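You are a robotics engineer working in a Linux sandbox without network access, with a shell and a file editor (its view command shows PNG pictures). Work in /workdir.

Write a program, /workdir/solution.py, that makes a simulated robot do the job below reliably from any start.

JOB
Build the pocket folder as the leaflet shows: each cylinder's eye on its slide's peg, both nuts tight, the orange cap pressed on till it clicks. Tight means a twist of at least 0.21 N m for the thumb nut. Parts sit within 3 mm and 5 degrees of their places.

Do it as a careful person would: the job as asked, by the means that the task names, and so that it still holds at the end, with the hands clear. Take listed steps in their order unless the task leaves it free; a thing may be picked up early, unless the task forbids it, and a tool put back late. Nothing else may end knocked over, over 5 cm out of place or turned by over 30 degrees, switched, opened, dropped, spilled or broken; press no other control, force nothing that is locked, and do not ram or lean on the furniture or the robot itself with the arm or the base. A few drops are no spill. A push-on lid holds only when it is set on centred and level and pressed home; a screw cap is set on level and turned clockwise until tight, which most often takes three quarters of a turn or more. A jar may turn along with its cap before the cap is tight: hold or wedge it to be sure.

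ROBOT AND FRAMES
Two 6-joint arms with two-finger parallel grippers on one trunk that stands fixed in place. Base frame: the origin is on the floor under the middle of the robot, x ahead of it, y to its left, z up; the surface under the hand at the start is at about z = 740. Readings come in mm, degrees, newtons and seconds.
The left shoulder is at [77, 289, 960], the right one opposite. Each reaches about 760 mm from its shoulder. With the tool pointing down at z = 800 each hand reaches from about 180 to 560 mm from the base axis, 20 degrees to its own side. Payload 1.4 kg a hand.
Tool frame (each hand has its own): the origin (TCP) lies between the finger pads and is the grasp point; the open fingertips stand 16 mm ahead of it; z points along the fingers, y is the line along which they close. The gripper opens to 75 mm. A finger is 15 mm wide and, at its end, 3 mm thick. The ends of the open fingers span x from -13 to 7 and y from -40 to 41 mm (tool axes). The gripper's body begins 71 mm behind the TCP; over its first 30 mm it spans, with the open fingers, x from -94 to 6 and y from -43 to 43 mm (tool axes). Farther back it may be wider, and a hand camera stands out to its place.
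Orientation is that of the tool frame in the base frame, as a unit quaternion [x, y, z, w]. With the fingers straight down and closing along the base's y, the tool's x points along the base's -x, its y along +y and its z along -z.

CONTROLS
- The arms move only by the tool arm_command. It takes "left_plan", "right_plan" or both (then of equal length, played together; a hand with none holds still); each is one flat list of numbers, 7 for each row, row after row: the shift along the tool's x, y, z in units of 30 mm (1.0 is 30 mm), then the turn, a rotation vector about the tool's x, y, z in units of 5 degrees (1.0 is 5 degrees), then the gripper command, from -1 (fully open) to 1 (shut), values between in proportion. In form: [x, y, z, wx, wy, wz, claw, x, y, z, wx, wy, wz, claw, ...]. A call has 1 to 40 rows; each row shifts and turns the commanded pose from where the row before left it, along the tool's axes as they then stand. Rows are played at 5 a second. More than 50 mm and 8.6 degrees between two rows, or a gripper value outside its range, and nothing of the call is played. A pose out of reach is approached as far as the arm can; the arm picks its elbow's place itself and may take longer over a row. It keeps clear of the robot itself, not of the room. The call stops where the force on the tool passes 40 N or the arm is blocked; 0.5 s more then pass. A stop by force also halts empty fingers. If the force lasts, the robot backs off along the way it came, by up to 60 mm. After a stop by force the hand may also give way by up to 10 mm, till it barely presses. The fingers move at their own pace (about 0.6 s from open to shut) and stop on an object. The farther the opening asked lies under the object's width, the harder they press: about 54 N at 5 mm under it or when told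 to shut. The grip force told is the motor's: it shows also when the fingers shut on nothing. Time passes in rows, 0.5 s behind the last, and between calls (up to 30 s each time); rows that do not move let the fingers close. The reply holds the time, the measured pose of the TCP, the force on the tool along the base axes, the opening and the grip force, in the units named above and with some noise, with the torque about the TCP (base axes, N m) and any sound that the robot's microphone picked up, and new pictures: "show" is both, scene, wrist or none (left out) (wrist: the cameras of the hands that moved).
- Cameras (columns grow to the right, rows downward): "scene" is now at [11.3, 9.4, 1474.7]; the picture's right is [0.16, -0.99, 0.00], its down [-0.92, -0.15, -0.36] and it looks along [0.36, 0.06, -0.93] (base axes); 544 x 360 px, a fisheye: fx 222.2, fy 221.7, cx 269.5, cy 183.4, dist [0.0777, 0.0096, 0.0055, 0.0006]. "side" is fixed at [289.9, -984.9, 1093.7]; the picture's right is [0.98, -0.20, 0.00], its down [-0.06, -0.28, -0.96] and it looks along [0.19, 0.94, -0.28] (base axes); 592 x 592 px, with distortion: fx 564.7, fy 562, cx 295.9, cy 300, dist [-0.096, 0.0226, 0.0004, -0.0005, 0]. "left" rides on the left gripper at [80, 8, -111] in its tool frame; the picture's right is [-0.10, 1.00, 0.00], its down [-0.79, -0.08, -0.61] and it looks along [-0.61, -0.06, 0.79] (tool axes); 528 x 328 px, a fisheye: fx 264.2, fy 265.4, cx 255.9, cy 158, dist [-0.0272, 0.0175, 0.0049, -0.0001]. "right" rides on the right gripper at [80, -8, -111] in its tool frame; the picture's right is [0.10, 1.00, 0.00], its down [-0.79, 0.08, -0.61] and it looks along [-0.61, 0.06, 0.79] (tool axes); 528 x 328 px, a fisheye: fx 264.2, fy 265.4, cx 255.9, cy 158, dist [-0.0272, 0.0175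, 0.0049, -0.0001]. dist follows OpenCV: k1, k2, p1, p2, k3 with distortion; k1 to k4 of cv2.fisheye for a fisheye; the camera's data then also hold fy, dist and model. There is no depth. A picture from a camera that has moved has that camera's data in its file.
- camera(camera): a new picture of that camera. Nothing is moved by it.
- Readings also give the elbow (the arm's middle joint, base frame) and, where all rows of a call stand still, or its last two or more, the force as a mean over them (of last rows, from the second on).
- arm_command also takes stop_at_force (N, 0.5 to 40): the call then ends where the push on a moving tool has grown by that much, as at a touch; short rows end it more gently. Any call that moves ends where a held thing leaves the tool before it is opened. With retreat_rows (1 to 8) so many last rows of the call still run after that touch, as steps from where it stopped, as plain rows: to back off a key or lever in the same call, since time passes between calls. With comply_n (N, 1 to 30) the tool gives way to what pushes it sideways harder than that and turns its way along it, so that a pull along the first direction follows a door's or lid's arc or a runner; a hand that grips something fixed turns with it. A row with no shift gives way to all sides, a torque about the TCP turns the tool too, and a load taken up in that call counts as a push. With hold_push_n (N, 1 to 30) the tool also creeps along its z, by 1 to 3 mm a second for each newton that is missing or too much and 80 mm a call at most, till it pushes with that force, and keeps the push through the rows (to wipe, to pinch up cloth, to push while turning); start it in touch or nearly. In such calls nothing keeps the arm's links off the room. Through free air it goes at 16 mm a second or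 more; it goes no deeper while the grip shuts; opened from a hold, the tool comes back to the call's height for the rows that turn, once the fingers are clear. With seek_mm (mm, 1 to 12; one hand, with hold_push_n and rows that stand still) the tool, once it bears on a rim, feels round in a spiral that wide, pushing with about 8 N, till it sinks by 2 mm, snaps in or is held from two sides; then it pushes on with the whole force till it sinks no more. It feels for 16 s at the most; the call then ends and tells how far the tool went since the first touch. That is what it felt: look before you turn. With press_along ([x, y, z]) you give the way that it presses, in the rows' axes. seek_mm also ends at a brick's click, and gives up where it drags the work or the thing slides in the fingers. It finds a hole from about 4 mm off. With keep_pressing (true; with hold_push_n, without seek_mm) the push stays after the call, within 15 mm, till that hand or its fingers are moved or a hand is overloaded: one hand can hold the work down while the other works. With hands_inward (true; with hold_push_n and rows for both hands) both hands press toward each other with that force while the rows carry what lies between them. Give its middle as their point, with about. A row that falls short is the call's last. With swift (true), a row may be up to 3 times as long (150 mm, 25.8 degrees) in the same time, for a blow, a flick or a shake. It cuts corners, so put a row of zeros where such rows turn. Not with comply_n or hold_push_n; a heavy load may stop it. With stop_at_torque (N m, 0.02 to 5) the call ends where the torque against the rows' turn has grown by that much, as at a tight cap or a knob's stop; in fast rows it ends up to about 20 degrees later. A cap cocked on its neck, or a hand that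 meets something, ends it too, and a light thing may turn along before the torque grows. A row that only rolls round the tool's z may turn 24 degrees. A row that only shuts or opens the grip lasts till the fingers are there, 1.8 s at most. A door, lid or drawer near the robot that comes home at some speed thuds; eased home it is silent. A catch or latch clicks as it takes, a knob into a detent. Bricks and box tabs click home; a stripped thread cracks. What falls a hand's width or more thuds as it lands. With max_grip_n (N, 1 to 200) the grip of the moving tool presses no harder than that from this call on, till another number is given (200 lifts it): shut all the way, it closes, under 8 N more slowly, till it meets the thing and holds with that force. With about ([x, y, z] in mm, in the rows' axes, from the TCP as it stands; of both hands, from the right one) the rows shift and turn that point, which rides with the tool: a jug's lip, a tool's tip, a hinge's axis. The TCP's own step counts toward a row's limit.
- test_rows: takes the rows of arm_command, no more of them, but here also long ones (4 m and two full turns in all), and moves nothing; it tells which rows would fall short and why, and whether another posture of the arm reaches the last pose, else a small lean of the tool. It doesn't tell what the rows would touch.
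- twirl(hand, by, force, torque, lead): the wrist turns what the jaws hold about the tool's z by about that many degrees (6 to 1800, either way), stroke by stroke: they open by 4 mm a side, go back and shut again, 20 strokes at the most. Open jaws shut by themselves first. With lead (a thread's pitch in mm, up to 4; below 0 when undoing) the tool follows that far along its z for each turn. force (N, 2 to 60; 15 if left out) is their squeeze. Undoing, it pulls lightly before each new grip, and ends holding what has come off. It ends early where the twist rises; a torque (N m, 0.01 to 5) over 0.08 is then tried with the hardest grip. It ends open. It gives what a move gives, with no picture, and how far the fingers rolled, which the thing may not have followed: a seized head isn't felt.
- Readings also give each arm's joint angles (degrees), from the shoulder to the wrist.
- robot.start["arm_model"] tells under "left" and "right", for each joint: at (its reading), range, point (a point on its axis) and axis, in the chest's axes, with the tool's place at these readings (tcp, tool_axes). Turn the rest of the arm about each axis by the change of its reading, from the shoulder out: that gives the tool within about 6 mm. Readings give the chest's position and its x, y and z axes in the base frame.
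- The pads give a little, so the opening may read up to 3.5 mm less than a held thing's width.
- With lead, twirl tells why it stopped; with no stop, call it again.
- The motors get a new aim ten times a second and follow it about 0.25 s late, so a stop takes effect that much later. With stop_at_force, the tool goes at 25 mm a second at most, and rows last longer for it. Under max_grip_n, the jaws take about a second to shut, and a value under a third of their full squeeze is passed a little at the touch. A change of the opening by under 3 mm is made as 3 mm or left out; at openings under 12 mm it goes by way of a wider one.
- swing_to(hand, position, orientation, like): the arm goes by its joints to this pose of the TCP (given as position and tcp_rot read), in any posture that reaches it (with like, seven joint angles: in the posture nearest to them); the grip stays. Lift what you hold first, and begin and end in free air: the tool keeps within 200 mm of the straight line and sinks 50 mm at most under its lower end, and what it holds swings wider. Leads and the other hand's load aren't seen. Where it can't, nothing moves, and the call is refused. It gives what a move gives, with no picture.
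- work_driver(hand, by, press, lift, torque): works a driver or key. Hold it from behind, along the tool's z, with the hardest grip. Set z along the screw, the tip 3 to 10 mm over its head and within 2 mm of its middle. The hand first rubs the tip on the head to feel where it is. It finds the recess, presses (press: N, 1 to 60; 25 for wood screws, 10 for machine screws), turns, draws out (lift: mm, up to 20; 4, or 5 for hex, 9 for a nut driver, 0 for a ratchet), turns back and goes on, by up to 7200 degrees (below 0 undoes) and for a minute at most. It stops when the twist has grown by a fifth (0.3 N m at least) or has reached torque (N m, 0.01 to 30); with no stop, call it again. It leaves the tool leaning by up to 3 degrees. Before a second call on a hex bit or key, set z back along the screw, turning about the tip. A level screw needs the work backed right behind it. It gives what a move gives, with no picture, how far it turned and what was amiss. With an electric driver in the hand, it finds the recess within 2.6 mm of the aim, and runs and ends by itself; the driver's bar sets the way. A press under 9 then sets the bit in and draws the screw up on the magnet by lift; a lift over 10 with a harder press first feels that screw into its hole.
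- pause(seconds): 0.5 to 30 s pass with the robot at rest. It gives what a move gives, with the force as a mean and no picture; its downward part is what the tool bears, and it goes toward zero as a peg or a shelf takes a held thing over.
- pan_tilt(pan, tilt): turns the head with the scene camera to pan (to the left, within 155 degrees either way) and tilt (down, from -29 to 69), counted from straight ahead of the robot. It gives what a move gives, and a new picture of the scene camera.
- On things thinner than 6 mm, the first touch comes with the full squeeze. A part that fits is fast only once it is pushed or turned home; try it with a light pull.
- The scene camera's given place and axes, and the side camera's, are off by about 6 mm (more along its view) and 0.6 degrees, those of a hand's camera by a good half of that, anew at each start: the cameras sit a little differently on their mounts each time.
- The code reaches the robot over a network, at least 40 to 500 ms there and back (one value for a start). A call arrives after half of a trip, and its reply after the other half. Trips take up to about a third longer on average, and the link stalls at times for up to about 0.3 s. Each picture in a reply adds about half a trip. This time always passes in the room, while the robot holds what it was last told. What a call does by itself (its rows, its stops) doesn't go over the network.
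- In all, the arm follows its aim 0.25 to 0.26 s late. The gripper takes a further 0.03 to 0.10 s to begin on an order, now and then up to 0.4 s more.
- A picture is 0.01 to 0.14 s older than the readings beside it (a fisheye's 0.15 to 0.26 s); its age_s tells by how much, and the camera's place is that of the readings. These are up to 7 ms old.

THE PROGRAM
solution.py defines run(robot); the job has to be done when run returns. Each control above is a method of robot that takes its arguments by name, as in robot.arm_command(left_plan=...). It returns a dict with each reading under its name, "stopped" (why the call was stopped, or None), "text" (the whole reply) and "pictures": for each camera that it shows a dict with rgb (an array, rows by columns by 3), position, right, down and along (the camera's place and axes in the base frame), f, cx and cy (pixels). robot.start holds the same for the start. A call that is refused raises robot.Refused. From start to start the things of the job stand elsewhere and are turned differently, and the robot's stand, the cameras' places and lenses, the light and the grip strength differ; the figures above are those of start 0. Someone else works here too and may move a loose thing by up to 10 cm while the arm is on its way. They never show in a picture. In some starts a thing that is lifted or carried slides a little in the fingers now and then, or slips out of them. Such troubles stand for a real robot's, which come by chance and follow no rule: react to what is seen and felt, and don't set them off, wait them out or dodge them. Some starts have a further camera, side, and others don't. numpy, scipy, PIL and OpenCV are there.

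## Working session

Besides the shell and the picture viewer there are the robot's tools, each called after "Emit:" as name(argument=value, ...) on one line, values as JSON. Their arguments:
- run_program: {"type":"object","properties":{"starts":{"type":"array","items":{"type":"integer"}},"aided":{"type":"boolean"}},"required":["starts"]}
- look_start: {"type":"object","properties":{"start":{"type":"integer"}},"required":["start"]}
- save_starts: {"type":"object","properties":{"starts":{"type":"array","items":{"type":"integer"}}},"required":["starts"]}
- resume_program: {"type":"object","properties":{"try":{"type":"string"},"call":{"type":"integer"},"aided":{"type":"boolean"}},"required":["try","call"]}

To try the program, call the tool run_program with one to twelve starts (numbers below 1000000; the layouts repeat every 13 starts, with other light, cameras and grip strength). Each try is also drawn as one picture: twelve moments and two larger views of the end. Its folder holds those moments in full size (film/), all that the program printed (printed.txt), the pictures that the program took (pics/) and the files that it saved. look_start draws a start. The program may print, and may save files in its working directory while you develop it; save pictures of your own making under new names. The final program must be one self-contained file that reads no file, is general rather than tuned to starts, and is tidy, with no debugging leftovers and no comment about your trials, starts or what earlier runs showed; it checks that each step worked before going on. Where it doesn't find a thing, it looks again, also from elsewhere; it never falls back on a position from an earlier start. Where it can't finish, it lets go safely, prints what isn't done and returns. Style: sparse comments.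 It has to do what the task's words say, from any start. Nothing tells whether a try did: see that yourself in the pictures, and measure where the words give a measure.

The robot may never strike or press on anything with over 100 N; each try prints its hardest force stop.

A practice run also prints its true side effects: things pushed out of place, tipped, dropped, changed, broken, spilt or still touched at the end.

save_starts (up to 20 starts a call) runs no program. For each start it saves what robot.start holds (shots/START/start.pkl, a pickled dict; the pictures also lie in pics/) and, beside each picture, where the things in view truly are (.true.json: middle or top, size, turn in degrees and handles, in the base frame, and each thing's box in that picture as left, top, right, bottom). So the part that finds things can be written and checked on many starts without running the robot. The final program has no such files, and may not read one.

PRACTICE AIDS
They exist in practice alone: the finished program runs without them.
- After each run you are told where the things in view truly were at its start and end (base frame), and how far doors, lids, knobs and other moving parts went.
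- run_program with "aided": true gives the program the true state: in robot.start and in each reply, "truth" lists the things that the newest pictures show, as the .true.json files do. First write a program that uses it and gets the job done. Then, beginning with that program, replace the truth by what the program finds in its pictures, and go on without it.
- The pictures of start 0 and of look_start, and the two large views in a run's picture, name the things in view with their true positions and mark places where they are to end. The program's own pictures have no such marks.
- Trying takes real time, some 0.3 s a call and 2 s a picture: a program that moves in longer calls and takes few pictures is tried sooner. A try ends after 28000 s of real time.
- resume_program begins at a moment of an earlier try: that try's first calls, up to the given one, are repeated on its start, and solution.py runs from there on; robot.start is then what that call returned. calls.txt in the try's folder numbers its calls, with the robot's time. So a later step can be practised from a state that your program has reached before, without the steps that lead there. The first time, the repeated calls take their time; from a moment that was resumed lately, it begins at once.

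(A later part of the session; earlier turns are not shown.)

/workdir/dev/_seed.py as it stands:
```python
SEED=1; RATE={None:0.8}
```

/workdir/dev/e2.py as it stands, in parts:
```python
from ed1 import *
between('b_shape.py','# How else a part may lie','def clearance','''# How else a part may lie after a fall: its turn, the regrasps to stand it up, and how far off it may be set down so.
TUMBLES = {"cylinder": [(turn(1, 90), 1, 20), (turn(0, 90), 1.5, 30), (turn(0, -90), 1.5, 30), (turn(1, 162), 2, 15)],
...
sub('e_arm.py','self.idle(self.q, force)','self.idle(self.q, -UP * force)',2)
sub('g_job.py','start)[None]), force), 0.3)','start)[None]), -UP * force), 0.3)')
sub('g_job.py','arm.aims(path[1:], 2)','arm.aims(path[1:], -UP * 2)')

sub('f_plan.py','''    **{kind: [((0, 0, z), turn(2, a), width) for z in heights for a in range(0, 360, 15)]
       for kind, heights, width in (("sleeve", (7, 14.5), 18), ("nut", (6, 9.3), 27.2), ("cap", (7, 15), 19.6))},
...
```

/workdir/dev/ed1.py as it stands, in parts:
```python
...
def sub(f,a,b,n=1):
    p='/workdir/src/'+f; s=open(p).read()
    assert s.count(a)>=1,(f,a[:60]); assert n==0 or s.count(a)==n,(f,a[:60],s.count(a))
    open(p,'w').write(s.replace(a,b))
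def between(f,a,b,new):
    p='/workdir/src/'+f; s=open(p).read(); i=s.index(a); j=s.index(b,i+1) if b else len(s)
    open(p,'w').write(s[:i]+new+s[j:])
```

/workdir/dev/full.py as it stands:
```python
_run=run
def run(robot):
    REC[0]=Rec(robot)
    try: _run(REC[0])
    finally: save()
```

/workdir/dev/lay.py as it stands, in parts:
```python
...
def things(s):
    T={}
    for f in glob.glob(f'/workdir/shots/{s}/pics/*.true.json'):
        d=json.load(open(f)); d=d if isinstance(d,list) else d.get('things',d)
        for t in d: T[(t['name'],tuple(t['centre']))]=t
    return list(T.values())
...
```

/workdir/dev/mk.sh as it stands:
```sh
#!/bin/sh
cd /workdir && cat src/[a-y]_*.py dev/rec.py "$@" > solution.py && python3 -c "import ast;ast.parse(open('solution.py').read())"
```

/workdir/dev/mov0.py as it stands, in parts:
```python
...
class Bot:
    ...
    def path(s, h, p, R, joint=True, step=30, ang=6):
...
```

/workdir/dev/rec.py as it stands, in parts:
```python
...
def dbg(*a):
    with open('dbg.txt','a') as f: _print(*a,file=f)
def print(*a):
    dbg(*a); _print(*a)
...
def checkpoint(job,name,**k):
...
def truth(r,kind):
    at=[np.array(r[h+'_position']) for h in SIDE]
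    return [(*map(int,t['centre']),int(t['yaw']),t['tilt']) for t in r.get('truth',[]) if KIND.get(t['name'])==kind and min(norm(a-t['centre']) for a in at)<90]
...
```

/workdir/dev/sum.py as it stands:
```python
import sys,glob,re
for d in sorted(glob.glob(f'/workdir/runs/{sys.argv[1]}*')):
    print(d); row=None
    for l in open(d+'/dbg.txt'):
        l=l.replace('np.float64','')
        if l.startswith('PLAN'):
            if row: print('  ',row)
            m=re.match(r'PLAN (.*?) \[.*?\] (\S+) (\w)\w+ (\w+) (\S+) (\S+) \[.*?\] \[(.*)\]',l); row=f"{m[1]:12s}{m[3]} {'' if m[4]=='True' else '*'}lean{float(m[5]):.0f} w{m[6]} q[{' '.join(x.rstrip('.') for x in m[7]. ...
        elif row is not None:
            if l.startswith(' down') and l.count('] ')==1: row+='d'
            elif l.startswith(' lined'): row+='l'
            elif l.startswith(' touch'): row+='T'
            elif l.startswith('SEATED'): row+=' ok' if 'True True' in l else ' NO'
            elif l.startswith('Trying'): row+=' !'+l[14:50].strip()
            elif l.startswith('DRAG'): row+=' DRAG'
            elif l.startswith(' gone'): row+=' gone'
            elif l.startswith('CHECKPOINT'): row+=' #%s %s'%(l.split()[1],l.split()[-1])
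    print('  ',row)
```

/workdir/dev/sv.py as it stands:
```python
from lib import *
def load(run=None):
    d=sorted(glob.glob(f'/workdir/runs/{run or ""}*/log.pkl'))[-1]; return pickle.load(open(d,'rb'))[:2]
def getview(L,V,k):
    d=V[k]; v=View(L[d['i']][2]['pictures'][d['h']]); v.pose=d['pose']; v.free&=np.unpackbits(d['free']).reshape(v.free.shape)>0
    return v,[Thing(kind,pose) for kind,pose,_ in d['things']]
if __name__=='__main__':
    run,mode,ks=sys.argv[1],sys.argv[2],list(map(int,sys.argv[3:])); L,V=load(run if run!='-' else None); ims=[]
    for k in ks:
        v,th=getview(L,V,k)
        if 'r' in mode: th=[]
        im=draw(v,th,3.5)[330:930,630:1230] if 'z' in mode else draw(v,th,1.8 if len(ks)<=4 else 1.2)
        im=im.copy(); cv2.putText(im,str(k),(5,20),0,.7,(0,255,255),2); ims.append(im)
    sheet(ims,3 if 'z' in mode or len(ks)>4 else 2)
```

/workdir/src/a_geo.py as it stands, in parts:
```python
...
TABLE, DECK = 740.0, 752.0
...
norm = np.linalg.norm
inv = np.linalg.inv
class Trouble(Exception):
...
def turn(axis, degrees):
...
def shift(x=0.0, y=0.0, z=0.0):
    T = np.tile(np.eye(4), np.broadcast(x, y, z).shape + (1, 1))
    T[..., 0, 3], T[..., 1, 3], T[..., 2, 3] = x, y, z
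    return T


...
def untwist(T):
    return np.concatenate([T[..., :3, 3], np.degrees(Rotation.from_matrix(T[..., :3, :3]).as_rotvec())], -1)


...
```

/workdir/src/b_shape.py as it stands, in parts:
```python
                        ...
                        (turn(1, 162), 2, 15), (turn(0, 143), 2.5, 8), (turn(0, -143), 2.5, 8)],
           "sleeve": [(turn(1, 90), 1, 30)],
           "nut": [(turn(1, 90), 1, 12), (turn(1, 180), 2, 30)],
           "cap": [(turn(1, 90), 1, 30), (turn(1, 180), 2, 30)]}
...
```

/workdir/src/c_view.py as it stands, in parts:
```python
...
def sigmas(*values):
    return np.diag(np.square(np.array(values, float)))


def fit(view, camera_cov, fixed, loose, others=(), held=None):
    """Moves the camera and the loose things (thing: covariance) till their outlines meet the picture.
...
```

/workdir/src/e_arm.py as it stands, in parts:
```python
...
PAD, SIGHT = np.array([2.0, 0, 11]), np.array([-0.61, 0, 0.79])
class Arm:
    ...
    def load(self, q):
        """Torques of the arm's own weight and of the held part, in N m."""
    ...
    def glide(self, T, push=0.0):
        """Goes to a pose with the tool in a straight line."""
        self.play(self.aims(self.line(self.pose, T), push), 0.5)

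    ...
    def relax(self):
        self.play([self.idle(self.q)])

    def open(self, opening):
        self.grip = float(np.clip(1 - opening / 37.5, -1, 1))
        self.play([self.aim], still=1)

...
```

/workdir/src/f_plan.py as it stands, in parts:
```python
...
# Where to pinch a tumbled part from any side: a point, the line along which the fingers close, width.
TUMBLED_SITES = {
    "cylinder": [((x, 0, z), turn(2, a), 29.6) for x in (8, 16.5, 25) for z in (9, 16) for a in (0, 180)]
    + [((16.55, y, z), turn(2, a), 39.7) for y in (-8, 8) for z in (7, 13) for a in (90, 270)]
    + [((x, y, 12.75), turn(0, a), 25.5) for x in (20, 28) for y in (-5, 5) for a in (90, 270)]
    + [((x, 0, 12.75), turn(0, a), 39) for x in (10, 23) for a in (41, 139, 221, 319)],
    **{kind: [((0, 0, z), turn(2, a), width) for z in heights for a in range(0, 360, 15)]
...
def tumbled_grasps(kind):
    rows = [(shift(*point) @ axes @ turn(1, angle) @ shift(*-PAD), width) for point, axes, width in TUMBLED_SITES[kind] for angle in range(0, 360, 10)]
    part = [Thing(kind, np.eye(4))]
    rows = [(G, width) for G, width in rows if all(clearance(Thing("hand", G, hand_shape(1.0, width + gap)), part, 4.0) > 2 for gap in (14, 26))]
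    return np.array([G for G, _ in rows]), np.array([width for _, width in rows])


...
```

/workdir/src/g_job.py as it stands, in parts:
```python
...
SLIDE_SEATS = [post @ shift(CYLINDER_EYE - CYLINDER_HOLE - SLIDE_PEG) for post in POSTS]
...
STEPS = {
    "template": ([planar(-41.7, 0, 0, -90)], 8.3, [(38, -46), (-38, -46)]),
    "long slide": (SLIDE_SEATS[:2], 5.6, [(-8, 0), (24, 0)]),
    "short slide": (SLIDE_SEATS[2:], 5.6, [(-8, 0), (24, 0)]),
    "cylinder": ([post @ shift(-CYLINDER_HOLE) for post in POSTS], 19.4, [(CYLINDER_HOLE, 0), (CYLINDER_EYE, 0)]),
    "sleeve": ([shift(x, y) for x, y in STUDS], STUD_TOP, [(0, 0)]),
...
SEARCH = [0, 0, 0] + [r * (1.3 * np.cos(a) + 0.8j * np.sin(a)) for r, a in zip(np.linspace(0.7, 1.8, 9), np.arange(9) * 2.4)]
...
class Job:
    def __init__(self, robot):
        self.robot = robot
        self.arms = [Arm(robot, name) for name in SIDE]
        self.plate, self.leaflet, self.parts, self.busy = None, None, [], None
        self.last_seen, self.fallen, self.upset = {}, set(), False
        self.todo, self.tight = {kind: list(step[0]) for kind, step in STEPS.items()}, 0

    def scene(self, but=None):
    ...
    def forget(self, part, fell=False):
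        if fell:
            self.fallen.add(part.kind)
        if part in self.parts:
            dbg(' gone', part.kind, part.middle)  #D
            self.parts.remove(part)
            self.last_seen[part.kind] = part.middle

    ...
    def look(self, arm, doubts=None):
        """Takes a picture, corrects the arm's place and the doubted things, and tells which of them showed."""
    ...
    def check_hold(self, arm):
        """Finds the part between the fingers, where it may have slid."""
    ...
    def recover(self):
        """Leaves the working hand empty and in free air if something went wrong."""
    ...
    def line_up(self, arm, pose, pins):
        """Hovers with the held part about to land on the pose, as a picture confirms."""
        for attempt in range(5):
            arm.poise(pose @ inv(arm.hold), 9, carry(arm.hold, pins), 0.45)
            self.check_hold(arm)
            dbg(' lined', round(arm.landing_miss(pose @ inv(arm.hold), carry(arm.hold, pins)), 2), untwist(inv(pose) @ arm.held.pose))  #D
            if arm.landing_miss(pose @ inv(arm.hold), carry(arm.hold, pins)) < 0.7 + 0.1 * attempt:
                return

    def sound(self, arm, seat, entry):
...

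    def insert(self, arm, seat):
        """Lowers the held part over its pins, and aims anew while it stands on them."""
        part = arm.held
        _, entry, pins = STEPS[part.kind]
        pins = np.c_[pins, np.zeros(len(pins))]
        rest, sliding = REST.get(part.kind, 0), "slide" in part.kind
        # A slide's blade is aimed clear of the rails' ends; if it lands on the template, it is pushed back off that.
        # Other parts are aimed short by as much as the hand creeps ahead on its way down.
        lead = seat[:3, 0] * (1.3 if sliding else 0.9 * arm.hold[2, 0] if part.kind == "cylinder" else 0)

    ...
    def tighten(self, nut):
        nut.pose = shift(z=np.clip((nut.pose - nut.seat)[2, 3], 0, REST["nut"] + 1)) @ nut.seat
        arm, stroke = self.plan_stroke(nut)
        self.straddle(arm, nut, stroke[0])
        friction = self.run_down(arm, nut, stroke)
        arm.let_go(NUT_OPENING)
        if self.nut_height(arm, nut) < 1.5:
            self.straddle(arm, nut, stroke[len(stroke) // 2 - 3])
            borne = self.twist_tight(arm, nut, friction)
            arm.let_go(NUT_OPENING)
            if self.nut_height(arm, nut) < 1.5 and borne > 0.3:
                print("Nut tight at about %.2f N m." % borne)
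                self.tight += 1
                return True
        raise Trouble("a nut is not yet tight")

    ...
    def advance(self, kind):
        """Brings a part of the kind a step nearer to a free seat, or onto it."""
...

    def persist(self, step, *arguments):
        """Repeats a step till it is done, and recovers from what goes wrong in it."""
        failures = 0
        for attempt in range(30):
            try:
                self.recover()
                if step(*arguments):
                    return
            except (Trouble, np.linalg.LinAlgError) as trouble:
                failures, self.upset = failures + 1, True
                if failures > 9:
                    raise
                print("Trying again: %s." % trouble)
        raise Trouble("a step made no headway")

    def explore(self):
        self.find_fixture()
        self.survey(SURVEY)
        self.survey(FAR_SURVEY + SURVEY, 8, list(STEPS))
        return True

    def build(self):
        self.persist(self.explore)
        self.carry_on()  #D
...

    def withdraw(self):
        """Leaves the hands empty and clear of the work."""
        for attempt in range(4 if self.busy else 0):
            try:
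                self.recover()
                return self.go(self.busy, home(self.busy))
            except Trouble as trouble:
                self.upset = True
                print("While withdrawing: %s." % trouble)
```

```bash
cd /workdir; sed -n '666,672p' runs/034_start37/calls.txt | cut -c1-700; sed -n '608,613p' runs/034_start38/calls.txt | cut -c1-700; ls runs/*/log.pkl | wc -l; grep -c "can't take that pose" runs/0[23]*/dbg.txt | grep -v ":0"; python3 dev/sum.py 034 | grep -v " d*l\{1,3\}T ok" | cut -c1-170 | grep -v "\*lean.* d *$" | head -120
```

```text
666 1295.1 s camera
667 1301.6 s arm_command
668 1301.8 s camera
669 1303.5 s arm_command
670 1304.6 s arm_command
671 1305.7 s arm_command
672 1308.2 s arm_command
608 1088.7 s camera
609 1095.4 s arm_command
610 1095.5 s camera
611 1097.4 s arm_command
612 1098.4 s arm_command
613 1099.4 s arm_command
40
runs/025_start2/dbg.txt:1
runs/025_start6/dbg.txt:1
runs/029_start12/dbg.txt:1
runs/034_start37/dbg.txt:2
runs/034_start38/dbg.txt:1
/workdir/runs/034_start35
   long slide  l lean0 w42.3 q[28 58 66 56 90 28] d NO gone !the long slide is not home.
   long slide  l *lean5 w21.5 q[12 42 99 39 85 -88] d gone
   long slide  l *lean50 w42.3 q[3 53 90 1 128 41]  gone goned
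   long slide  l lean30 w42.3 q[52 65 51 43 113 48] dlTT ok #207 437s
   short slide l lean30 w42.3 q[27 59 66 30 72 -33] dlTT ok #236 495s
   short slide r lean20 w42.3 q[26 62 57 43 78 -40] d !the right arm fell short: stopped in gone
   short slide r lean20 w42.3 q[26 62 58 43 78 -40] dllTT ok #311 656s
   sleeve      r lean0 w18.0 q[29 56 70 53 91 -84] dlllTT ok #548 1173s
   sleeve      l lean0 w18.0 q[22 58 64 56 90 92] 
   sleeve      l lean0 w18.0 q[22 59 65 56 90 92] dllTTT ok #609 1318s
   bar         r lean25 w23.8 q[31 55 65 44 69 -60] dllTTT ok #665 1440s
   nut         r *lean40 w27.2 q[22 28 129 20 51 -91] dd
/workdir/runs/034_start36
   short slide l lean35 w42.3 q[23 69 47 36 68 -36] 
   short slide r lean35 w21.5 q[33 66 54 24 95 8] dllTT ok #184 391s
   short slide r lean35 w42.3 q[20 63 58 30 67 -37]  goneddlTT ok #239 499s
   cylinder    r *lean35 w29.6 q[50 37 113 -7 85 -6] dd
   sleeve      r lean15 w18.0 q[31 62 62 52 106 -97] dlTT ok #437 903s
   bar         r lean35 w23.8 q[23 63 53 47 59 -61] dlTT ok #515 1075s
   cap         r *lean50 w19.6 q[-4 38 124 -31 73 -14] dd
/workdir/runs/034_start37
   long slide  r lean0 w42.3 q[15 61 60 58 88 16] dlTT ok #157 298s
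   short slide l lean35 w42.3 q[28 73 39 35 70 -28] dlllllTT ok #223 428s
   short slide l *lean55 w21.5 q[25 32 129 22 35 -96] d DRAG
   short slide l *lean50 w21.5 q[29 29 132 16 40 -88] dd
   short slide r lean30 w42.3 q[15 63 56 38 66 -44] dllTT ok #305 586s
   cylinder    r lean0 w29.6 q[3 46 88 44 88 95]  gonedlT ok #331 631s
   sleeve      r lean5 w18.0 q[22 60 64 55 94 -98] 
   sleeve      r *lean0 w18.0 q[19 27 127 25 88 9] 
   sleeve      l lean25 w18.0 q[29 58 64 30 85 -7] ddlTT ok #525 1019s
   bar         r lean15 w23.8 q[16 61 59 54 73 107] dlTllTT ok #585 1131s
/workdir/runs/034_start38
   long slide  l lean35 w42.3 q[50 72 40 42 117 48] dllTT ok #111 196s
   long slide  l *lean55 w42.3 q[-28 63 69 59 38 -100] dd
   short slide l lean35 w42.3 q[24 66 52 32 70 -31] dlTT ok #192 337s
   short slide r lean30 w42.3 q[20 65 53 36 67 -39] dlTT ok #240 414s
   sleeve      r lean25 w18.0 q[24 56 68 41 110 63] dlTT ok #395 675s DRAG
   sleeve      r *lean50 w18.0 q[48 36 118 20 137 88] dd
   sleeve      l lean20 w18.0 q[25 58 63 37 90 -1] ddllTT ok #477 823s
   nut         l lean20 w27.2 q[26 57 60 43 97 19]  gone
/workdir/runs/034_start39
   long slide  l *lean20 w42.3 q[-18 58 67 56 70 -89] d !the left arm fell short: stopped in gone
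   long slide  l lean10 w42.3 q[26 63 55 55 94 24] dlllTT ok #133 292s
   long slide  l *lean55 w21.5 q[70 68 61 12 128 34] d !the left arm fell short: stopped in gone
   long slide  r lean5 w42.3 q[22 58 65 50 91 19] d !the right arm fell short: stopped in gone
   long slide  r lean5 w42.3 q[22 58 66 50 91 19] dlTT ok #212 457s
   short slide r lean30 w21.5 q[29 68 46 45 113 47] dlTT ok #243 526s
   short slide r lean35 w21.5 q[33 64 56 21 93 2] dllTT ok #300 651s
   cylinder    r lean45 w29.6 q[28 67 53 26 123 40] dlTllT ok #413 888s
   sleeve      r lean10 w18.0 q[13 59 65 50 79 99] dlTTT ok #512 1124s
   bar         r lean35 w23.8 q[23 61 57 43 57 -66] dlTT ok #603 1329s
/workdir/runs/034_start40
   long slide  l *lean55 w42.3 q[-40 50 94 37 35 -89]  gone gone gone goned
   long slide  l lean5 w42.3 q[10 44 92 40 91 11] dlTT ok #152 294s gone
   long slide  l lean5 w42.3 q[33 59 62 55 92 33] dlTT ok #206 391s
   short slide l lean10 w42.3 q[16 63 56 56 82 -47] dlTT ok #242 461s
   short slide l lean15 w21.5 q[24 63 55 48 89 -1] dlTT ok #273 516s
   sleeve      l lean5 w18.0 q[1 52 79 51 85 82] dlTTT ok #501 1000s
   nut         r *lean55 w27.2 q[17 35 126 9 35 -77] ddd
/workdir/runs/034_start41
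   long slide  r lean0 w42.3 q[11 46 88 44 89 12] dlTT ok #157 289s
   short slide l lean35 w42.3 q[36 65 54 25 74 -24] dlTT ok #191 350s
   short slide r lean10 w42.3 q[17 60 60 51 82 -46] dlTT ok #246 449s
   cylinder    r lean25 w29.6 q[14 59 63 36 105 38] dllllT ok #378 698s
   cylinder    r *lean55 w29.6 q[-35 59 76 50 35 -98] ddd
   sleeve      r lean10 w18.0 q[21 48 88 43 100 -89] ddlTT ok #480 889s
   sleeve      r lean20 w18.0 q[31 56 68 38 77 -36]  gonedlTTT ok #522 971s
/workdir/runs/034_start42
   long slide  r lean5 w42.3 q[23 59 62 53 94 24] dlTT ok #139 235s
   short slide l lean35 w42.3 q[23 68 48 35 65 -37] dllTT ok #175 296s
   short slide r lean35 w42.3 q[21 63 58 31 69 -36] dllTT ok #235 405s
   cylinder    r lean45 w39.7 q[13 68 53 26 59 -40] dlllTT ok #348 600s
   sleeve      l lean20 w18.0 q[24 60 60 40 85 -7] dllTT ok #505 886s
   bar         r lean15 w23.8 q[19 63 55 55 78 111]  gone
   bar         r lean15 w23.8 q[19 63 55 55 78 112] 
   cap         r *lean45 w19.6 q[0 61 66 50 138 90] dd
/workdir/runs/034_start43
   long slide  l *lean40 w21.5 q[0 55 78 24 125 56] 
   long slide  l lean20 w42.3 q[38 63 55 46 103 39] dlTT ok #143 238s
   short slide l lean30 w42.3 q[15 64 56 40 69 -43] d !the left arm fell short: stopped in gone
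   short slide l lean30 w42.3 q[15 63 56 39 69 -43] dlTT ok #206 350s
   short slide l lean30 w21.5 q[27 63 57 29 92 4] dlTT ok #252 420s
   cylinder    l lean0 w29.6 q[15 50 81 49 91 -72] d !the left arm fell short: stopped in gone
   cylinder    r lean10 w29.6 q[19 54 76 48 79 105] d !the cylinder slipped in the fingers.
   cylinder    l *lean0 w29.6 q[31 39 105 36 91 93] d gone
   cylinder    l lean45 w29.6 q[27 69 53 13 92 4] dlTlllT ok #508 874s
   sleeve      r lean25 w18.0 q[29 65 52 40 88 -4] dlTT ok #543 939s
   sleeve      l lean5 w18.0 q[22 60 63 56 96 -96] dlTT ok #594 1046s
   bar         l lean30 w23.8 q[18 61 56 53 63 -67] dllllT ok #659 1167s
   nut         l lean5 w27.2 q[21 57 61 61 96 -96] dllTllT ok #777 1386s !a nut is not yet tight. #936 1746s #1010 1982s
/workdir/runs/034_start44
   long slide  l lean30 w42.3 q[39 58 68 33 107 34] dlTT ok #203 379s
   short slide l lean35 w42.3 q[13 64 57 38 63 -47] dllTT ok #235 441s
   short slide l lean35 w21.5 q[26 62 62 23 89 -1] d !the short slide sits badly in the fi
   short slide l lean35 w21.5 q[26 62 62 23 89 -1] dllTT ok #309 577s
   cylinder    l lean45 w29.6 q[26 70 51 16 89 -0] dllTllT ok #530 1023s
   nut         l lean15 w27.2 q[24 60 58 63 104 -97] dlTlT ok #675 1311s
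/workdir/runs/034_start45
   long slide  l lean10 w42.3 q[27 60 62 50 97 32]  gone
   short slide l lean35 w42.3 q[24 69 48 35 70 -30] dllTT ok #203 364s
   short slide l *lean30 w21.5 q[31 22 134 24 61 -86] dd
   short slide r lean35 w42.3 q[19 64 57 32 65 -39] dlTT ok #256 455s
   cylinder    r lean0 w29.6 q[22 53 75 52 89 -69]  gonedlT ok #284 500s
   cylinder    r *lean15 w29.6 q[4 44 91 48 104 106]  goned
/workdir/runs/034_start46
   long slide  l lean35 w42.3 q[45 63 59 33 115 37] dlTT ok #139 296s
   short slide l lean35 w42.3 q[19 67 51 38 67 -42] dlTT ok #167 352s
   short slide r lean35 w42.3 q[25 71 43 38 70 -32] dlTT ok #199 420s
   cylinder    r lean50 w39.7 q[16 70 52 20 56 -34] dllTllT ok #292 611s
   sleeve      r lean25 w18.0 q[25 57 66 34 81 -21] dlTT ok #374 796s DRAG
   sleeve      l lean20 w18.0 q[19 58 63 42 85 -22] dlTT ok #441 950s
   bar         r lean45 w23.8 q[25 66 52 40 51 -54] dlTT ok #474 1017s
   nut         r lean25 w27.2 q[27 55 63 39 102 28]  gone
   nut         r lean25 w27.2 q[28 55 63 39 102 28] 
   nut         r lean25 w27.2 q[28 55 63 39 102 28] dlTllTlT ok #529 1133s DRAG
```

```bash
cd /workdir/dev; ls ../runs/*/log.pkl | tr '\n' ' '; cat > q4.py <<'E'
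from lib import *
for run in '025_start2','025_start6','029_start12':
    p=f'/workdir/runs/{run}/log.pkl'
    if not os.path.exists(p): continue
    L=pickle.load(open(p,'rb'))[0]
    for i,(n,k,r) in enumerate(L):
        if "can't take that pose" in r.get('text',''):
            h='left' if 'left_plan' in k else 'right'
            print(run,i,[l for l in r['text'].split('\n') if "can't take" in l]); print(np.reshape(k[h+'_plan'],(-1,7))[:4]); print(L[i-1][2].get(h+'_joint angles'),L[i-2][2].get(h+'_joint angles'),r[h+'_joint angles'])
E
python3 q4.py; grep -h "can't take" ../runs/025_start[26]/dbg.txt ../runs/029_start12/dbg.txt -B3 | cut -c1-250
```

```text
../runs/003_start0/log.pkl ../runs/004_start0/log.pkl ../runs/005_start0/log.pkl ../runs/006_start0/log.pkl ../runs/008_start0/log.pkl ../runs/009_start1/log.pkl ../runs/010_start1/log.pkl ../runs/011_start0/log.pkl ../runs/013_start0/log.pkl ../runs/013_start1/log.pkl ../runs/013_start10/log.pkl ../runs/013_start11/log.pkl ../runs/013_start2/log.pkl ../runs/013_start3/log.pkl ../runs/013_start4/log.pkl ../runs/013_start5/log.pkl ../runs/013_start6/log.pkl ../runs/013_start7/log.pkl ../runs/013_start8/log.pkl ../runs/013_start9/log.pkl ../runs/016_start0/log.pkl ../runs/019_start0/log.pkl ../runs/020_start0/log.pkl ../runs/021_start0/log.pkl ../runs/022_start10/log.pkl ../runs/022_start11/log.pkl ../runs/022_start12/log.pkl ../runs/022_start3/log.pkl ../runs/022_start4/log.pkl ../runs/022_start5/log.pkl ../runs/022_start6/log.pkl ../runs/022_start7/log.pkl ../runs/023_start10/log.pkl ../runs/023_start4/log.pkl ../runs/023_start5/log.pkl ../runs/023_start6/log.pkl ../runs/024_start2/log.pkl ../runs/024_start5/log.pkl ../runs/024_start6/log.pkl ../runs/025_start3/log.pkl    look 199 #824 1674s r [ 0.5  0.6  0.3  0.1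 -0.1  0.1] pla:0.85/162 nut:0.87/134
 back 3.3 [ 4.   0.8 -1.5  0.2  0.1  1. ]
 turned [-0.01, 0.18, 0.14] 27.1 [ 3.1 -0.2 -1.  -0.3  0.7 -1.1] [(495, -22, 794, 157, 0)]
  !! 826 arm_command None ["right hand out of reach, approached as far as the arm can: row 1 (row 1: the arm can't take that pose from this posture;"]
--
   look 210 #855 1509s r [ 0.9  0.4  1.2 -0.  -0.8  0.6] pla:0.83/236 nut:0.90/136
 back 3.9 [ 0.1 -0.7  1.3  0.   0.1  0.4]
 turned [-0.04, 0.1, 0.08] 27.0 [-0.5  0.2  1.6 -0.4  0.1 -1.3] [(545, -118, 795, 142, 0)]
  !! 857 arm_command None ["right hand out of reach, approached as far as the arm can: row 1 (row 1: the arm can't take that pose from this posture;"]
--
   look 202 #782 1692s r [ 0.7 -0.4  0.6 -0.   0.1  0.1] pla:0.87/259 nut:0.97/135
 back 0.9 [-1.  -0.   0.5  0.   0.  -0.1]
 turned [0.06, 0.19, 0.08] 27.1 [-2.7  2.   1.4 -0.1 -0.1 -0.2] [(545, -118, 791, 49, 0)]
  !! 784 arm_command None ["right hand out of reach, approached as far as the arm can: row 1 (row 1: the arm can't take that pose from this posture;"]
```

```bash
cd /workdir/dev; cat > q5.py <<'E'
from sv import *
for d in sorted(glob.glob('/workdir/runs/02[2-5]*/log.pkl')):
    L,V=pickle.load(open(d,'rb'))[:2]; seen=set()
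    for k,dd in enumerate(V):
        th=dd['things']; plate=th[0][1]
        for j,(kind,pose,sup) in enumerate(th):
            if kind!='cylinder' or sup is None: continue
            for i,seat in enumerate(STEPS['cylinder'][0]):
                rel=(inv(plate@seat)@pose)[:3,3]
                if norm(rel[:2])<15 and 25<rel[2]<50 and i not in seen:
                    seen.add(i); v,things=getview(L,V,k)
                    slide=min((p for p in things if 'slide' in p.kind),key=lambda p:norm(p.middle-pose[:3,3]))
                    home_=plate@SLIDE_SEATS[i]; before=untwist(inv(home_)@slide.pose); out=[]
                    for dx in 0,-5,-14:
                        s=slide; s.pose=home_@shift(dx)
                        cov,sp=fit(v,sigmas(.5,.5,.5,.1,.1,.1),[things[0]],{s:sigmas(8,.5,.5,.3,.3,1)},things)
                        out.append(f'{untwist(inv(home_)@s.pose)[:3]} {sp[s][0]:.2f}/{sp[s][1]:.0f}')
                    print(d[14:25],k,i,before[:1],*out)
E
python3 q5.py; cat mkt.sh; cat mkc.sh
```

```text
#!/bin/sh
cd /workdir; (echo "SEED=$1; KEYS=$2; TODO=$3"; cat dev/tumble.py) > dev/_t.py; dev/mk.sh dev/_t.py; date
#!/bin/sh
# mkc.sh SEED RATES main
cd /workdir; echo "SEED=$1; RATE=$2" > dev/_seed.py; dev/mk.sh dev/_seed.py dev/chaos.py ${3:-dev/full.py}
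```

```bash
cd /workdir/dev; ls -la ../runs/0[12]*/log.pkl | awk '{print $5,$9}' | tail -22; cat tumble.py; cat chaos.py
```

```text
10990908 ../runs/013_start8/log.pkl
10990933 ../runs/013_start9/log.pkl
14912378 ../runs/016_start0/log.pkl
12875984 ../runs/019_start0/log.pkl
17825894 ../runs/020_start0/log.pkl
26262587 ../runs/021_start0/log.pkl
19292787 ../runs/022_start10/log.pkl
12107477 ../runs/022_start11/log.pkl
14334779 ../runs/022_start12/log.pkl
25899080 ../runs/022_start3/log.pkl
17078919 ../runs/022_start4/log.pkl
20433307 ../runs/022_start5/log.pkl
19853835 ../runs/022_start6/log.pkl
18169722 ../runs/022_start7/log.pkl
13824688 ../runs/023_start10/log.pkl
14356556 ../runs/023_start4/log.pkl
16059822 ../runs/023_start5/log.pkl
13246979 ../runs/023_start6/log.pkl
30495076 ../runs/024_start2/log.pkl
23369524 ../runs/024_start5/log.pkl
28413918 ../runs/024_start6/log.pkl
28756441 ../runs/025_start3/log.pkl
# tumbles parts on purpose, to practise the recovery
CH=dict(rng=np.random.default_rng(int(os.getcwd().split("start")[-1])+SEED),left={})
_pick=Job.pick
def tr(job,arm,kind,near):
    r=job.robot.camera(camera=arm.name); r2=job.robot.camera(camera='scene')
    T={tuple(t['centre']):t for t in r.get('truth',[])+r2.get('truth',[]) if KIND.get(t['name'])==kind and norm((np.array(t['centre'])-near)[:2])<200}
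    return [(*map(int,t['centre']),int(t['yaw']),t['tilt']) for t in T.values()]
def pick(job,part,arm,grasp,width):
    key=part.kind,len(job.todo[part.kind]); rng=CH['rng']
    dbg(' PICK truth',truth(arm.reply,part.kind))
    ok=_pick(job,part,arm,grasp,width)
    dbg(' PICKED',ok,round(tilt(part.pose)),truth(arm.reply,part.kind))
    if ok and not part.askew and CH['left'].get(key,0)<KEYS.count(key):
        CH['left'][key]=CH['left'].get(key,0)+1
        if key==('sleeve',1):
            t=[p for p in job.parts if p.kind=='template'][0]; c=(t.pose@[35*rng.choice([1,-1]),-10,0,1])[:3]
            opts=[shift(*c[:2],DECK+35)@pointing(bearing(outward(arm,c)),rng.choice([20,50]))]
        else:
            opts=[shift(x,y*arm.side,TABLE+h)@pointing(bearing(outward(arm,np.array([x,y*arm.side,0]))),lean) for x in (300,350,400,450) for y in (200,300,400) for lean in (-55,-45,70) for h in (60,80,100,130)]
            opts=[T for T in opts if reach_cost(arm,T[None],0)[0]<9 and hand_room(arm,T,50,job.scene(part))>10 and clearance(part.at(shift(z=-45)@T@arm.hold),job.scene(part),40.)>30]
            opts.sort(key=lambda T:-tilt(T@arm.hold)+rng.uniform(0,40))
        if not opts: return ok
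        job.go(arm,opts[0]); at=(arm.pose@arm.hold)
        arm.open(arm.width+8); arm.play([arm.aim],still=3); arm.rise(35); arm.shut()
        dbg('DROP',part.kind,at[:3,3],round(tilt(at)),tr(job,arm,part.kind,at[:3,3]))
        raise Trouble('dropped on purpose')
    return ok
Job.pick=pick
def run(robot):
    REC[0]=Rec(robot); job=Job(REC[0])
    try:
        job.find_fixture(); job.survey(SURVEY); job.survey(FAR_SURVEY+SURVEY,8,list(STEPS))
        for kind,n in TODO:
            for _ in range(n):
                checkpoint(job,'before',kind=kind)
                try: job.persist(job.advance,kind)
                except Trouble as t: print('GAVE UP',kind,t); job.recover()
    finally: save()
# drops parts on purpose, to practise the recovery
CH=dict(rng=np.random.default_rng(SEED+int(os.getcwd().split("start")[-1])),left={},when=None)
_pick,_line,_go=Job.pick,Job.line_up,Job.go
def tr(job,arm,kind,near):
    r=job.robot.camera(camera=arm.name); r2=job.robot.camera(camera='scene')
    T={tuple(t['centre']):t for t in r.get('truth',[])+r2.get('truth',[]) if KIND.get(t['name'])==kind and norm((np.array(t['centre'])-near)[:2])<120}
    return [(*map(int,t['centre']),int(t['yaw']),t['tilt']) for t in T.values()]
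def drop(job,arm):
    part=arm.held; CH['when']=None; at=(arm.pose@arm.hold)[:3,3]
    arm.open(arm.width+5); arm.play([arm.aim],still=3); arm.opening=0.0
    dbg('DROP',part.kind,at,CH['how'],tr(job,arm,part.kind,at))
    raise Trouble('dropped on purpose')
def pick(job,part,arm,grasp,width):
    key=part.kind,len(job.todo[part.kind])
    ok=_pick(job,part,arm,grasp,width)
    if ok and key not in CH['left'] and CH['rng'].random()<RATE.get(part.kind,RATE[None]):
        CH['left'][key]=1; CH['when']=CH['how']=CH['rng'].choice(['lift','way','seat','seat'])
        if CH['when']=='lift': drop(job,arm)
    return ok
def go(job,arm,T,opening=None):
    if arm.held and CH['when']=='way':
        aims=list(route(arm,T,job.scene(arm.held)))+[arm.reachable(T)]
        k=CH['rng'].uniform(.3,.95); p=[arm.q]+aims; i=len(p)//2-1 if len(p)>2 else 0
        arm.play(arm.aims(p[1:i+1]+[p[i]+(p[i+1]-p[i])*k])); drop(job,arm)
    _go(job,arm,T,opening)
def line_up(job,arm,pose,pins):
    if CH['when']=='seat':
        arm.arrive(arm.raised(arm.reachable(pose@inv(arm.hold)),CH['rng'].uniform(9,28)),0); drop(job,arm)
    _line(job,arm,pose,pins)
Job.pick,Job.line_up,Job.go=pick,line_up,go
```

```bash
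cd /workdir/dev; python3 - <<'E'
from ed1 import *
sub('g_job.py','''        self.last_seen, self.fallen, self.upset = {}, set(), False
        self.todo, self.tight = {kind: list(step[0]) for kind, step in STEPS.items()}, 0
''','''        self.last_seen, self.fallen, self.shaken, self.upset = {}, set(), [], False
        self.todo, self.tight = {kind: list(step[0]) for kind, step in STEPS.items()}, []
''')
sub('g_job.py','''                self.tight += 1
''','''                self.tight.append(nut)
''')
sub('g_job.py','''    def insert(self, arm, seat):
''','''    def check_slide(self, arm, seat):
        """Makes sure that no mishap has knocked the slide from under a cylinder's seat; else it has to be placed anew."""
        slide = min((p for p in self.parts if "slide" in p.kind), key=lambda p: norm(p.middle - seat[:3, 3]))
        keep = slide.pose; view = self.look(arm, {slide: sigmas(6, 0.5, 0.3, 0.3, 0.3, 1)}); dbg('SLIDE', untwist(inv(slide.seat) @ slide.pose), np.array(view.support[slide]), untwist(inv(slide.seat) @ keep)[:1], slide in self.shaken, truth(arm.reply, slide.kind)); slide.pose = keep  #D
        if slide in self.shaken:
            view = self.look(arm, {slide: sigmas(6, 0.5, 0.3, 0.3, 0.3, 1)})
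            if view.support[slide][1] > 25 and (slide not in view.shown or norm((slide.pose - slide.seat)[:2, 3]) > 1.8):
                self.todo[slide.kind].append(inv(self.plate.pose) @ slide.seat)
                self.forget(slide, True)
                raise Trouble("a slide has left its place")

    def insert(self, arm, seat):
''')
sub('g_job.py','''        self.check_hold(arm)
        for offset in SEARCH:
''','''        self.check_hold(arm)
        if part.kind == "cylinder":
            self.check_slide(arm, seat)
        for offset in SEARCH:
''')
between('g_job.py','    def persist(self','    def explore(self','''    def persist(self, step):
        """Repeats a step till it is done, and recovers from what goes wrong in it."""
        failures = 0
        for attempt in range(30):
            try:
                self.recover()
                if step():
                    return
            except (Trouble, np.linalg.LinAlgError) as trouble:
                failures, self.upset, self.shaken = failures + 1, True, [p for p in self.parts if p.seat is not None]
                if failures > 9:
                    raise
                print("Trying again: %s." % trouble)
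        raise Trouble("a step made no headway")

''')
between('g_job.py','    def build(self','    def withdraw(self','''    def proceed(self):
        """Works at the first of the leaflet's steps that is still open."""
        kind = next(kind for kind, seats in self.todo.items() if seats)
        slack = [p for p in self.parts if p.kind == "nut" and p.seat is not None and p not in self.tight]
        return self.tighten(slack[0]) if kind == "cap" and slack else self.advance(kind)

    def build(self):
        self.persist(self.explore)
        self.carry_on()  #D
    def carry_on(self):  #D
        for step in range(30):
            kind = next(kind for kind, seats in self.todo.items() if seats); checkpoint(self, 'before', kind=kind)  #D
            if kind == STOP[0]: return  #D
            self.persist(self.proceed)
            if not self.undone():
                return
        raise Trouble("the parts would not stay in their places")

    def undone(self):
        parts = ["%d x %s" % (len(seats), kind) for kind, seats in self.todo.items() if seats]
        return parts + ["tightening the nuts"] * (len(self.tight) < 2)

''')
# slides that lie on their backs or ends
sub('b_shape.py','''           "sleeve": [(turn(1, 90), 1, 30)],
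''','''           **dict.fromkeys(("long slide", "short slide"), [(turn(1, 90), 1, 8), (turn(1, 118), 1.5, 8), (turn(1, 199), 2.5, 25)]),
           "sleeve": [(turn(1, 90), 1, 30)],
''')
sub('f_plan.py','''TUMBLED_SITES = {
''','''TUMBLED_SITES = {
    "slide": [((x, 0, z), turn(2, a), 21.5) for x in (1, 8, 15) for z in (5, 9) for a in (0, 180)],
''')
sub('f_plan.py','''    rows = [(shift(*point) @ axes @ turn(1, angle) @ shift(*-PAD), width) for point, axes, width in TUMBLED_SITES[kind] for angle in range(0, 360, 10)]
''','''    rows = [(shift(*point) @ axes @ turn(1, angle) @ shift(*-PAD), width)
            for point, axes, width in TUMBLED_SITES[kind.split()[-1]] for angle in range(0, 360, 10)]
''')
E
timeout 550 python3 p7.py "long slide" "short slide"
```

```text
long slide 285 0.3s
   | [-1.  0.  0.] | 0 | 380 | 1s | r22 30>55 t5 c13
   | [-1.  0.  0.] | 0 | 609 | 7s | FAIL drag
   | [-1.  0.  0.] | 0 | 674 | 2s | FAIL drag
   | [-1.  0.  0.] | 90 | 380 | 1s | r22 30>55 t5 c11
   | [-1.  0.  0.] | 90 | 609 | 3s | FAIL
   | [-1.  0.  0.] | 90 | 674 | 2s | FAIL
   | [-1.  0.  0.] | 200 | 380 | 1s | FAIL drag
   | [-1.  0.  0.] | 200 | 609 | 0s | FAIL
   | [-1.  0.  0.] | 200 | 674 | 1s | FAIL drag
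   | [-0.9  0.  -0.5] | 0 | 380 | 0s | FAIL
   | [-0.9  0.  -0.5] | 0 | 609 | 0s | FAIL
   | [-0.9  0.  -0.5] | 0 | 674 | 0s | FAIL
   | [-0.9  0.  -0.5] | 90 | 380 | 12s | r22 12>10 t120 c30 | r22 12>10 t120 c30 | r22 12>10 t120 c30 | r22 12>10 t120 c30 | r22 12>10 t120 c30
   | [-0.9  0.  -0.5] | 90 | 609 | 0s | FAIL
   | [-0.9  0.  -0.5] | 90 | 674 | 0s | FAIL
   | [-0.9  0.  -0.5] | 200 | 380 | 12s | r22 12>10 t120 c30 | r22 12>10 t120 c30 | r22 12>10 t120 c30 | r22 12>10 t120 c30 | r22 12>10 t120 c30
   | [-0.9  0.  -0.5] | 200 | 609 | 0s | FAIL
   | [-0.9  0.  -0.5] | 200 | 674 | 0s | FAIL
   | [ 0.3  0.  -0.9] | 0 | 380 | 10s | r22 19>55 t125 c33 | r22 12>10 t120 c30 | r22 12>10 t120 c30 | r22 12>10 t120 c30 | r22 12>10 t120 c30
   | [ 0.3  0.  -0.9] | 0 | 609 | 9s | l22 31>30 t160 c51 | r22 49>30 t120 c32 | r22 12>10 t120 c30 | r22 12>10 t120 c30 | r22 12>10 t120 c30
   | [ 0.3  0.  -0.9] | 0 | 674 | 8s | r22 41>40 t160 c50 | l22 49>30 t120 c32 | l22 12>10 t120 c30 | l22 12>10 t120 c30 | l22 12>10 t120 c30
   | [ 0.3  0.  -0.9] | 90 | 380 | 11s | r22 29>50 t120 c32 | r22 12>10 t120 c30 | r22 12>10 t120 c30 | r22 12>10 t120 c30 | r22 12>10 t120 c30
   | [ 0.3  0.  -0.9] | 90 | 609 | 7s | FAIL drag
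   | [ 0.3  0.  -0.9] | 90 | 674 | 1s | FAIL drag
   | [ 0.3  0.  -0.9] | 200 | 380 | 13s | r22 1>0 t160 c48 | r22 49>30 t120 c31 | r22 12>10 t120 c30 | r22 12>10 t120 c30 | r22 12>10 t120 c30
   | [ 0.3  0.  -0.9] | 200 | 609 | 11s | l22 49>30 t120 c33 | l22 12>10 t120 c30 | l22 12>10 t120 c30 | l22 12>10 t120 c30 | l22 12>10 t120 c30
   | [ 0.3  0.  -0.9] | 200 | 674 | 8s | r22 49>30 t120 c32 | r22 12>10 t120 c30 | r22 12>10 t120 c30 | r22 12>10 t120 c30 | r22 12>10 t120 c30
short slide 285 0.2s
   | [-1.  0.  0.] | 0 | 380 | 1s | r22 30>55 t5 c15
   | [-1.  0.  0.] | 0 | 609 | 7s | FAIL drag
   | [-1.  0.  0.] | 0 | 674 | 2s | FAIL drag
   | [-1.  0.  0.] | 90 | 380 | 1s | r22 30>55 t5 c14
   | [-1.  0.  0.] | 90 | 609 | 3s | FAIL
   | [-1.  0.  0.] | 90 | 674 | 2s | FAIL
   | [-1.  0.  0.] | 200 | 380 | 0s | FAIL drag
   | [-1.  0.  0.] | 200 | 609 | 0s | FAIL
   | [-1.  0.  0.] | 200 | 674 | 1s | FAIL drag
   | [-0.9  0.  -0.5] | 0 | 380 | 0s | FAIL
   | [-0.9  0.  -0.5] | 0 | 609 | 0s | FAIL
   | [-0.9  0.  -0.5] | 0 | 674 | 0s | FAIL
   | [-0.9  0.  -0.5] | 90 | 380 | 11s | r22 12>10 t120 c30 | r22 12>10 t120 c30 | r22 12>10 t120 c30 | r22 12>10 t120 c30 | r22 12>10 t120 c30
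   | [-0.9  0.  -0.5] | 90 | 609 | 0s | FAIL
   | [-0.9  0.  -0.5] | 90 | 674 | 0s | FAIL
   | [-0.9  0.  -0.5] | 200 | 380 | 12s | r22 12>10 t120 c30 | r22 12>10 t120 c30 | r22 12>10 t120 c30 | r22 12>10 t120 c30 | r22 12>10 t120 c30
   | [-0.9  0.  -0.5] | 200 | 609 | 0s | FAIL
   | [-0.9  0.  -0.5] | 200 | 674 | 0s | FAIL
   | [ 0.3  0.  -0.9] | 0 | 380 | 9s | r22 19>55 t125 c33 | r22 12>10 t120 c30 | r22 12>10 t120 c30 | r22 12>10 t120 c30 | r22 12>10 t120 c30
   | [ 0.3  0.  -0.9] | 0 | 609 | 9s | l22 31>30 t160 c51 | r22 49>30 t120 c32 | r22 12>10 t120 c30 | r22 12>10 t120 c30 | r22 12>10 t120 c30
   | [ 0.3  0.  -0.9] | 0 | 674 | 8s | r22 41>40 t160 c50 | l22 49>30 t120 c32 | l22 12>10 t120 c30 | l22 12>10 t120 c30 | l22 12>10 t120 c30
   | [ 0.3  0.  -0.9] | 90 | 380 | 10s | r22 29>50 t120 c32 | r22 12>10 t120 c30 | r22 12>10 t120 c30 | r22 12>10 t120 c30 | r22 12>10 t120 c30
   | [ 0.3  0.  -0.9] | 90 | 609 | 7s | FAIL drag
   | [ 0.3  0.  -0.9] | 90 | 674 | 1s | FAIL drag
   | [ 0.3  0.  -0.9] | 200 | 380 | 12s | r22 1>0 t160 c48 | r22 49>30 t120 c31 | r22 12>10 t120 c30 | r22 12>10 t120 c30 | r22 12>10 t120 c30
   | [ 0.3  0.  -0.9] | 200 | 609 | 9s | l22 49>30 t120 c33 | l22 12>10 t120 c30 | l22 12>10 t120 c30 | l22 12>10 t120 c30 | l22 12>10 t120 c30
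   | [ 0.3  0.  -0.9] | 200 | 674 | 6s | r22 49>30 t120 c32 | r22 12>10 t120 c30 | r22 12>10 t120 c30 | r22 12>10 t120 c30 | r22 12>10 t120 c30
```

```bash
cd /workdir/dev; python3 - <<'E'
from ed1 import *
sub('b_shape.py','''           **dict.fromkeys(("long slide", "short slide"), [(turn(1, 90), 1, 8), (turn(1, 118), 1.5, 8), (turn(1, 199), 2.5, 25)]),
''','')
sub('f_plan.py','''    "slide": [((x, 0, z), turn(2, a), 21.5) for x in (1, 8, 15) for z in (5, 9) for a in (0, 180)],
''','')
sub('f_plan.py','TUMBLED_SITES[kind.split()[-1]]','TUMBLED_SITES[kind]')
E
cat > knock.py <<'E'
# leaves slides off their seats on purpose
CH=dict(done=set(),rng=np.random.default_rng(int(os.getcwd().split("start")[-1])),fake=None)
_release,_confirm,_advance=Job.release,Job.confirm,Job.advance
def release(job,arm):
    part=arm.held; pose=arm.pose@arm.hold
    if 'slide' in part.kind and part.kind not in CH['done'] and abs(pose[2,3]-DECK)<3 and (CH['rng'].random()<.5 or len(job.todo[part.kind])==1):
        CH['done'].add(part.kind); d=CH['rng'].choice([3.5,6,14]); CH['fake']=part
        arm.relax(); arm.glide(shift(*-pose[:3,0]*d)@arm.pose,-pose[:3,0]*2); dbg('KNOCK',part.kind,d)
    _release(job,arm)
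def confirm(job,arm,part,seat):
    if CH['fake'] is part:
        job.look(arm); dbg('FAKED',truth(arm.reply,part.kind)); part.pose=part.seat=seat; CH['fake']=None; return
    _confirm(job,arm,part,seat)
def advance(job,kind):
    if kind=='cylinder' and 'shook' not in CH:
        CH['shook']=1; job.shaken=[p for p in job.parts if p.seat is not None]
    return _advance(job,kind)
Job.release,Job.confirm,Job.advance=release,confirm,advance
STOP[0]='sleeve'
E
cd ..; cat dev/mk.sh; dev/mk.sh dev/knock.py dev/full.py
```

```text
#!/bin/sh
cd /workdir && cat src/[a-y]_*.py dev/rec.py "$@" > solution.py && python3 -c "import ast;ast.parse(open('solution.py').read())"
```

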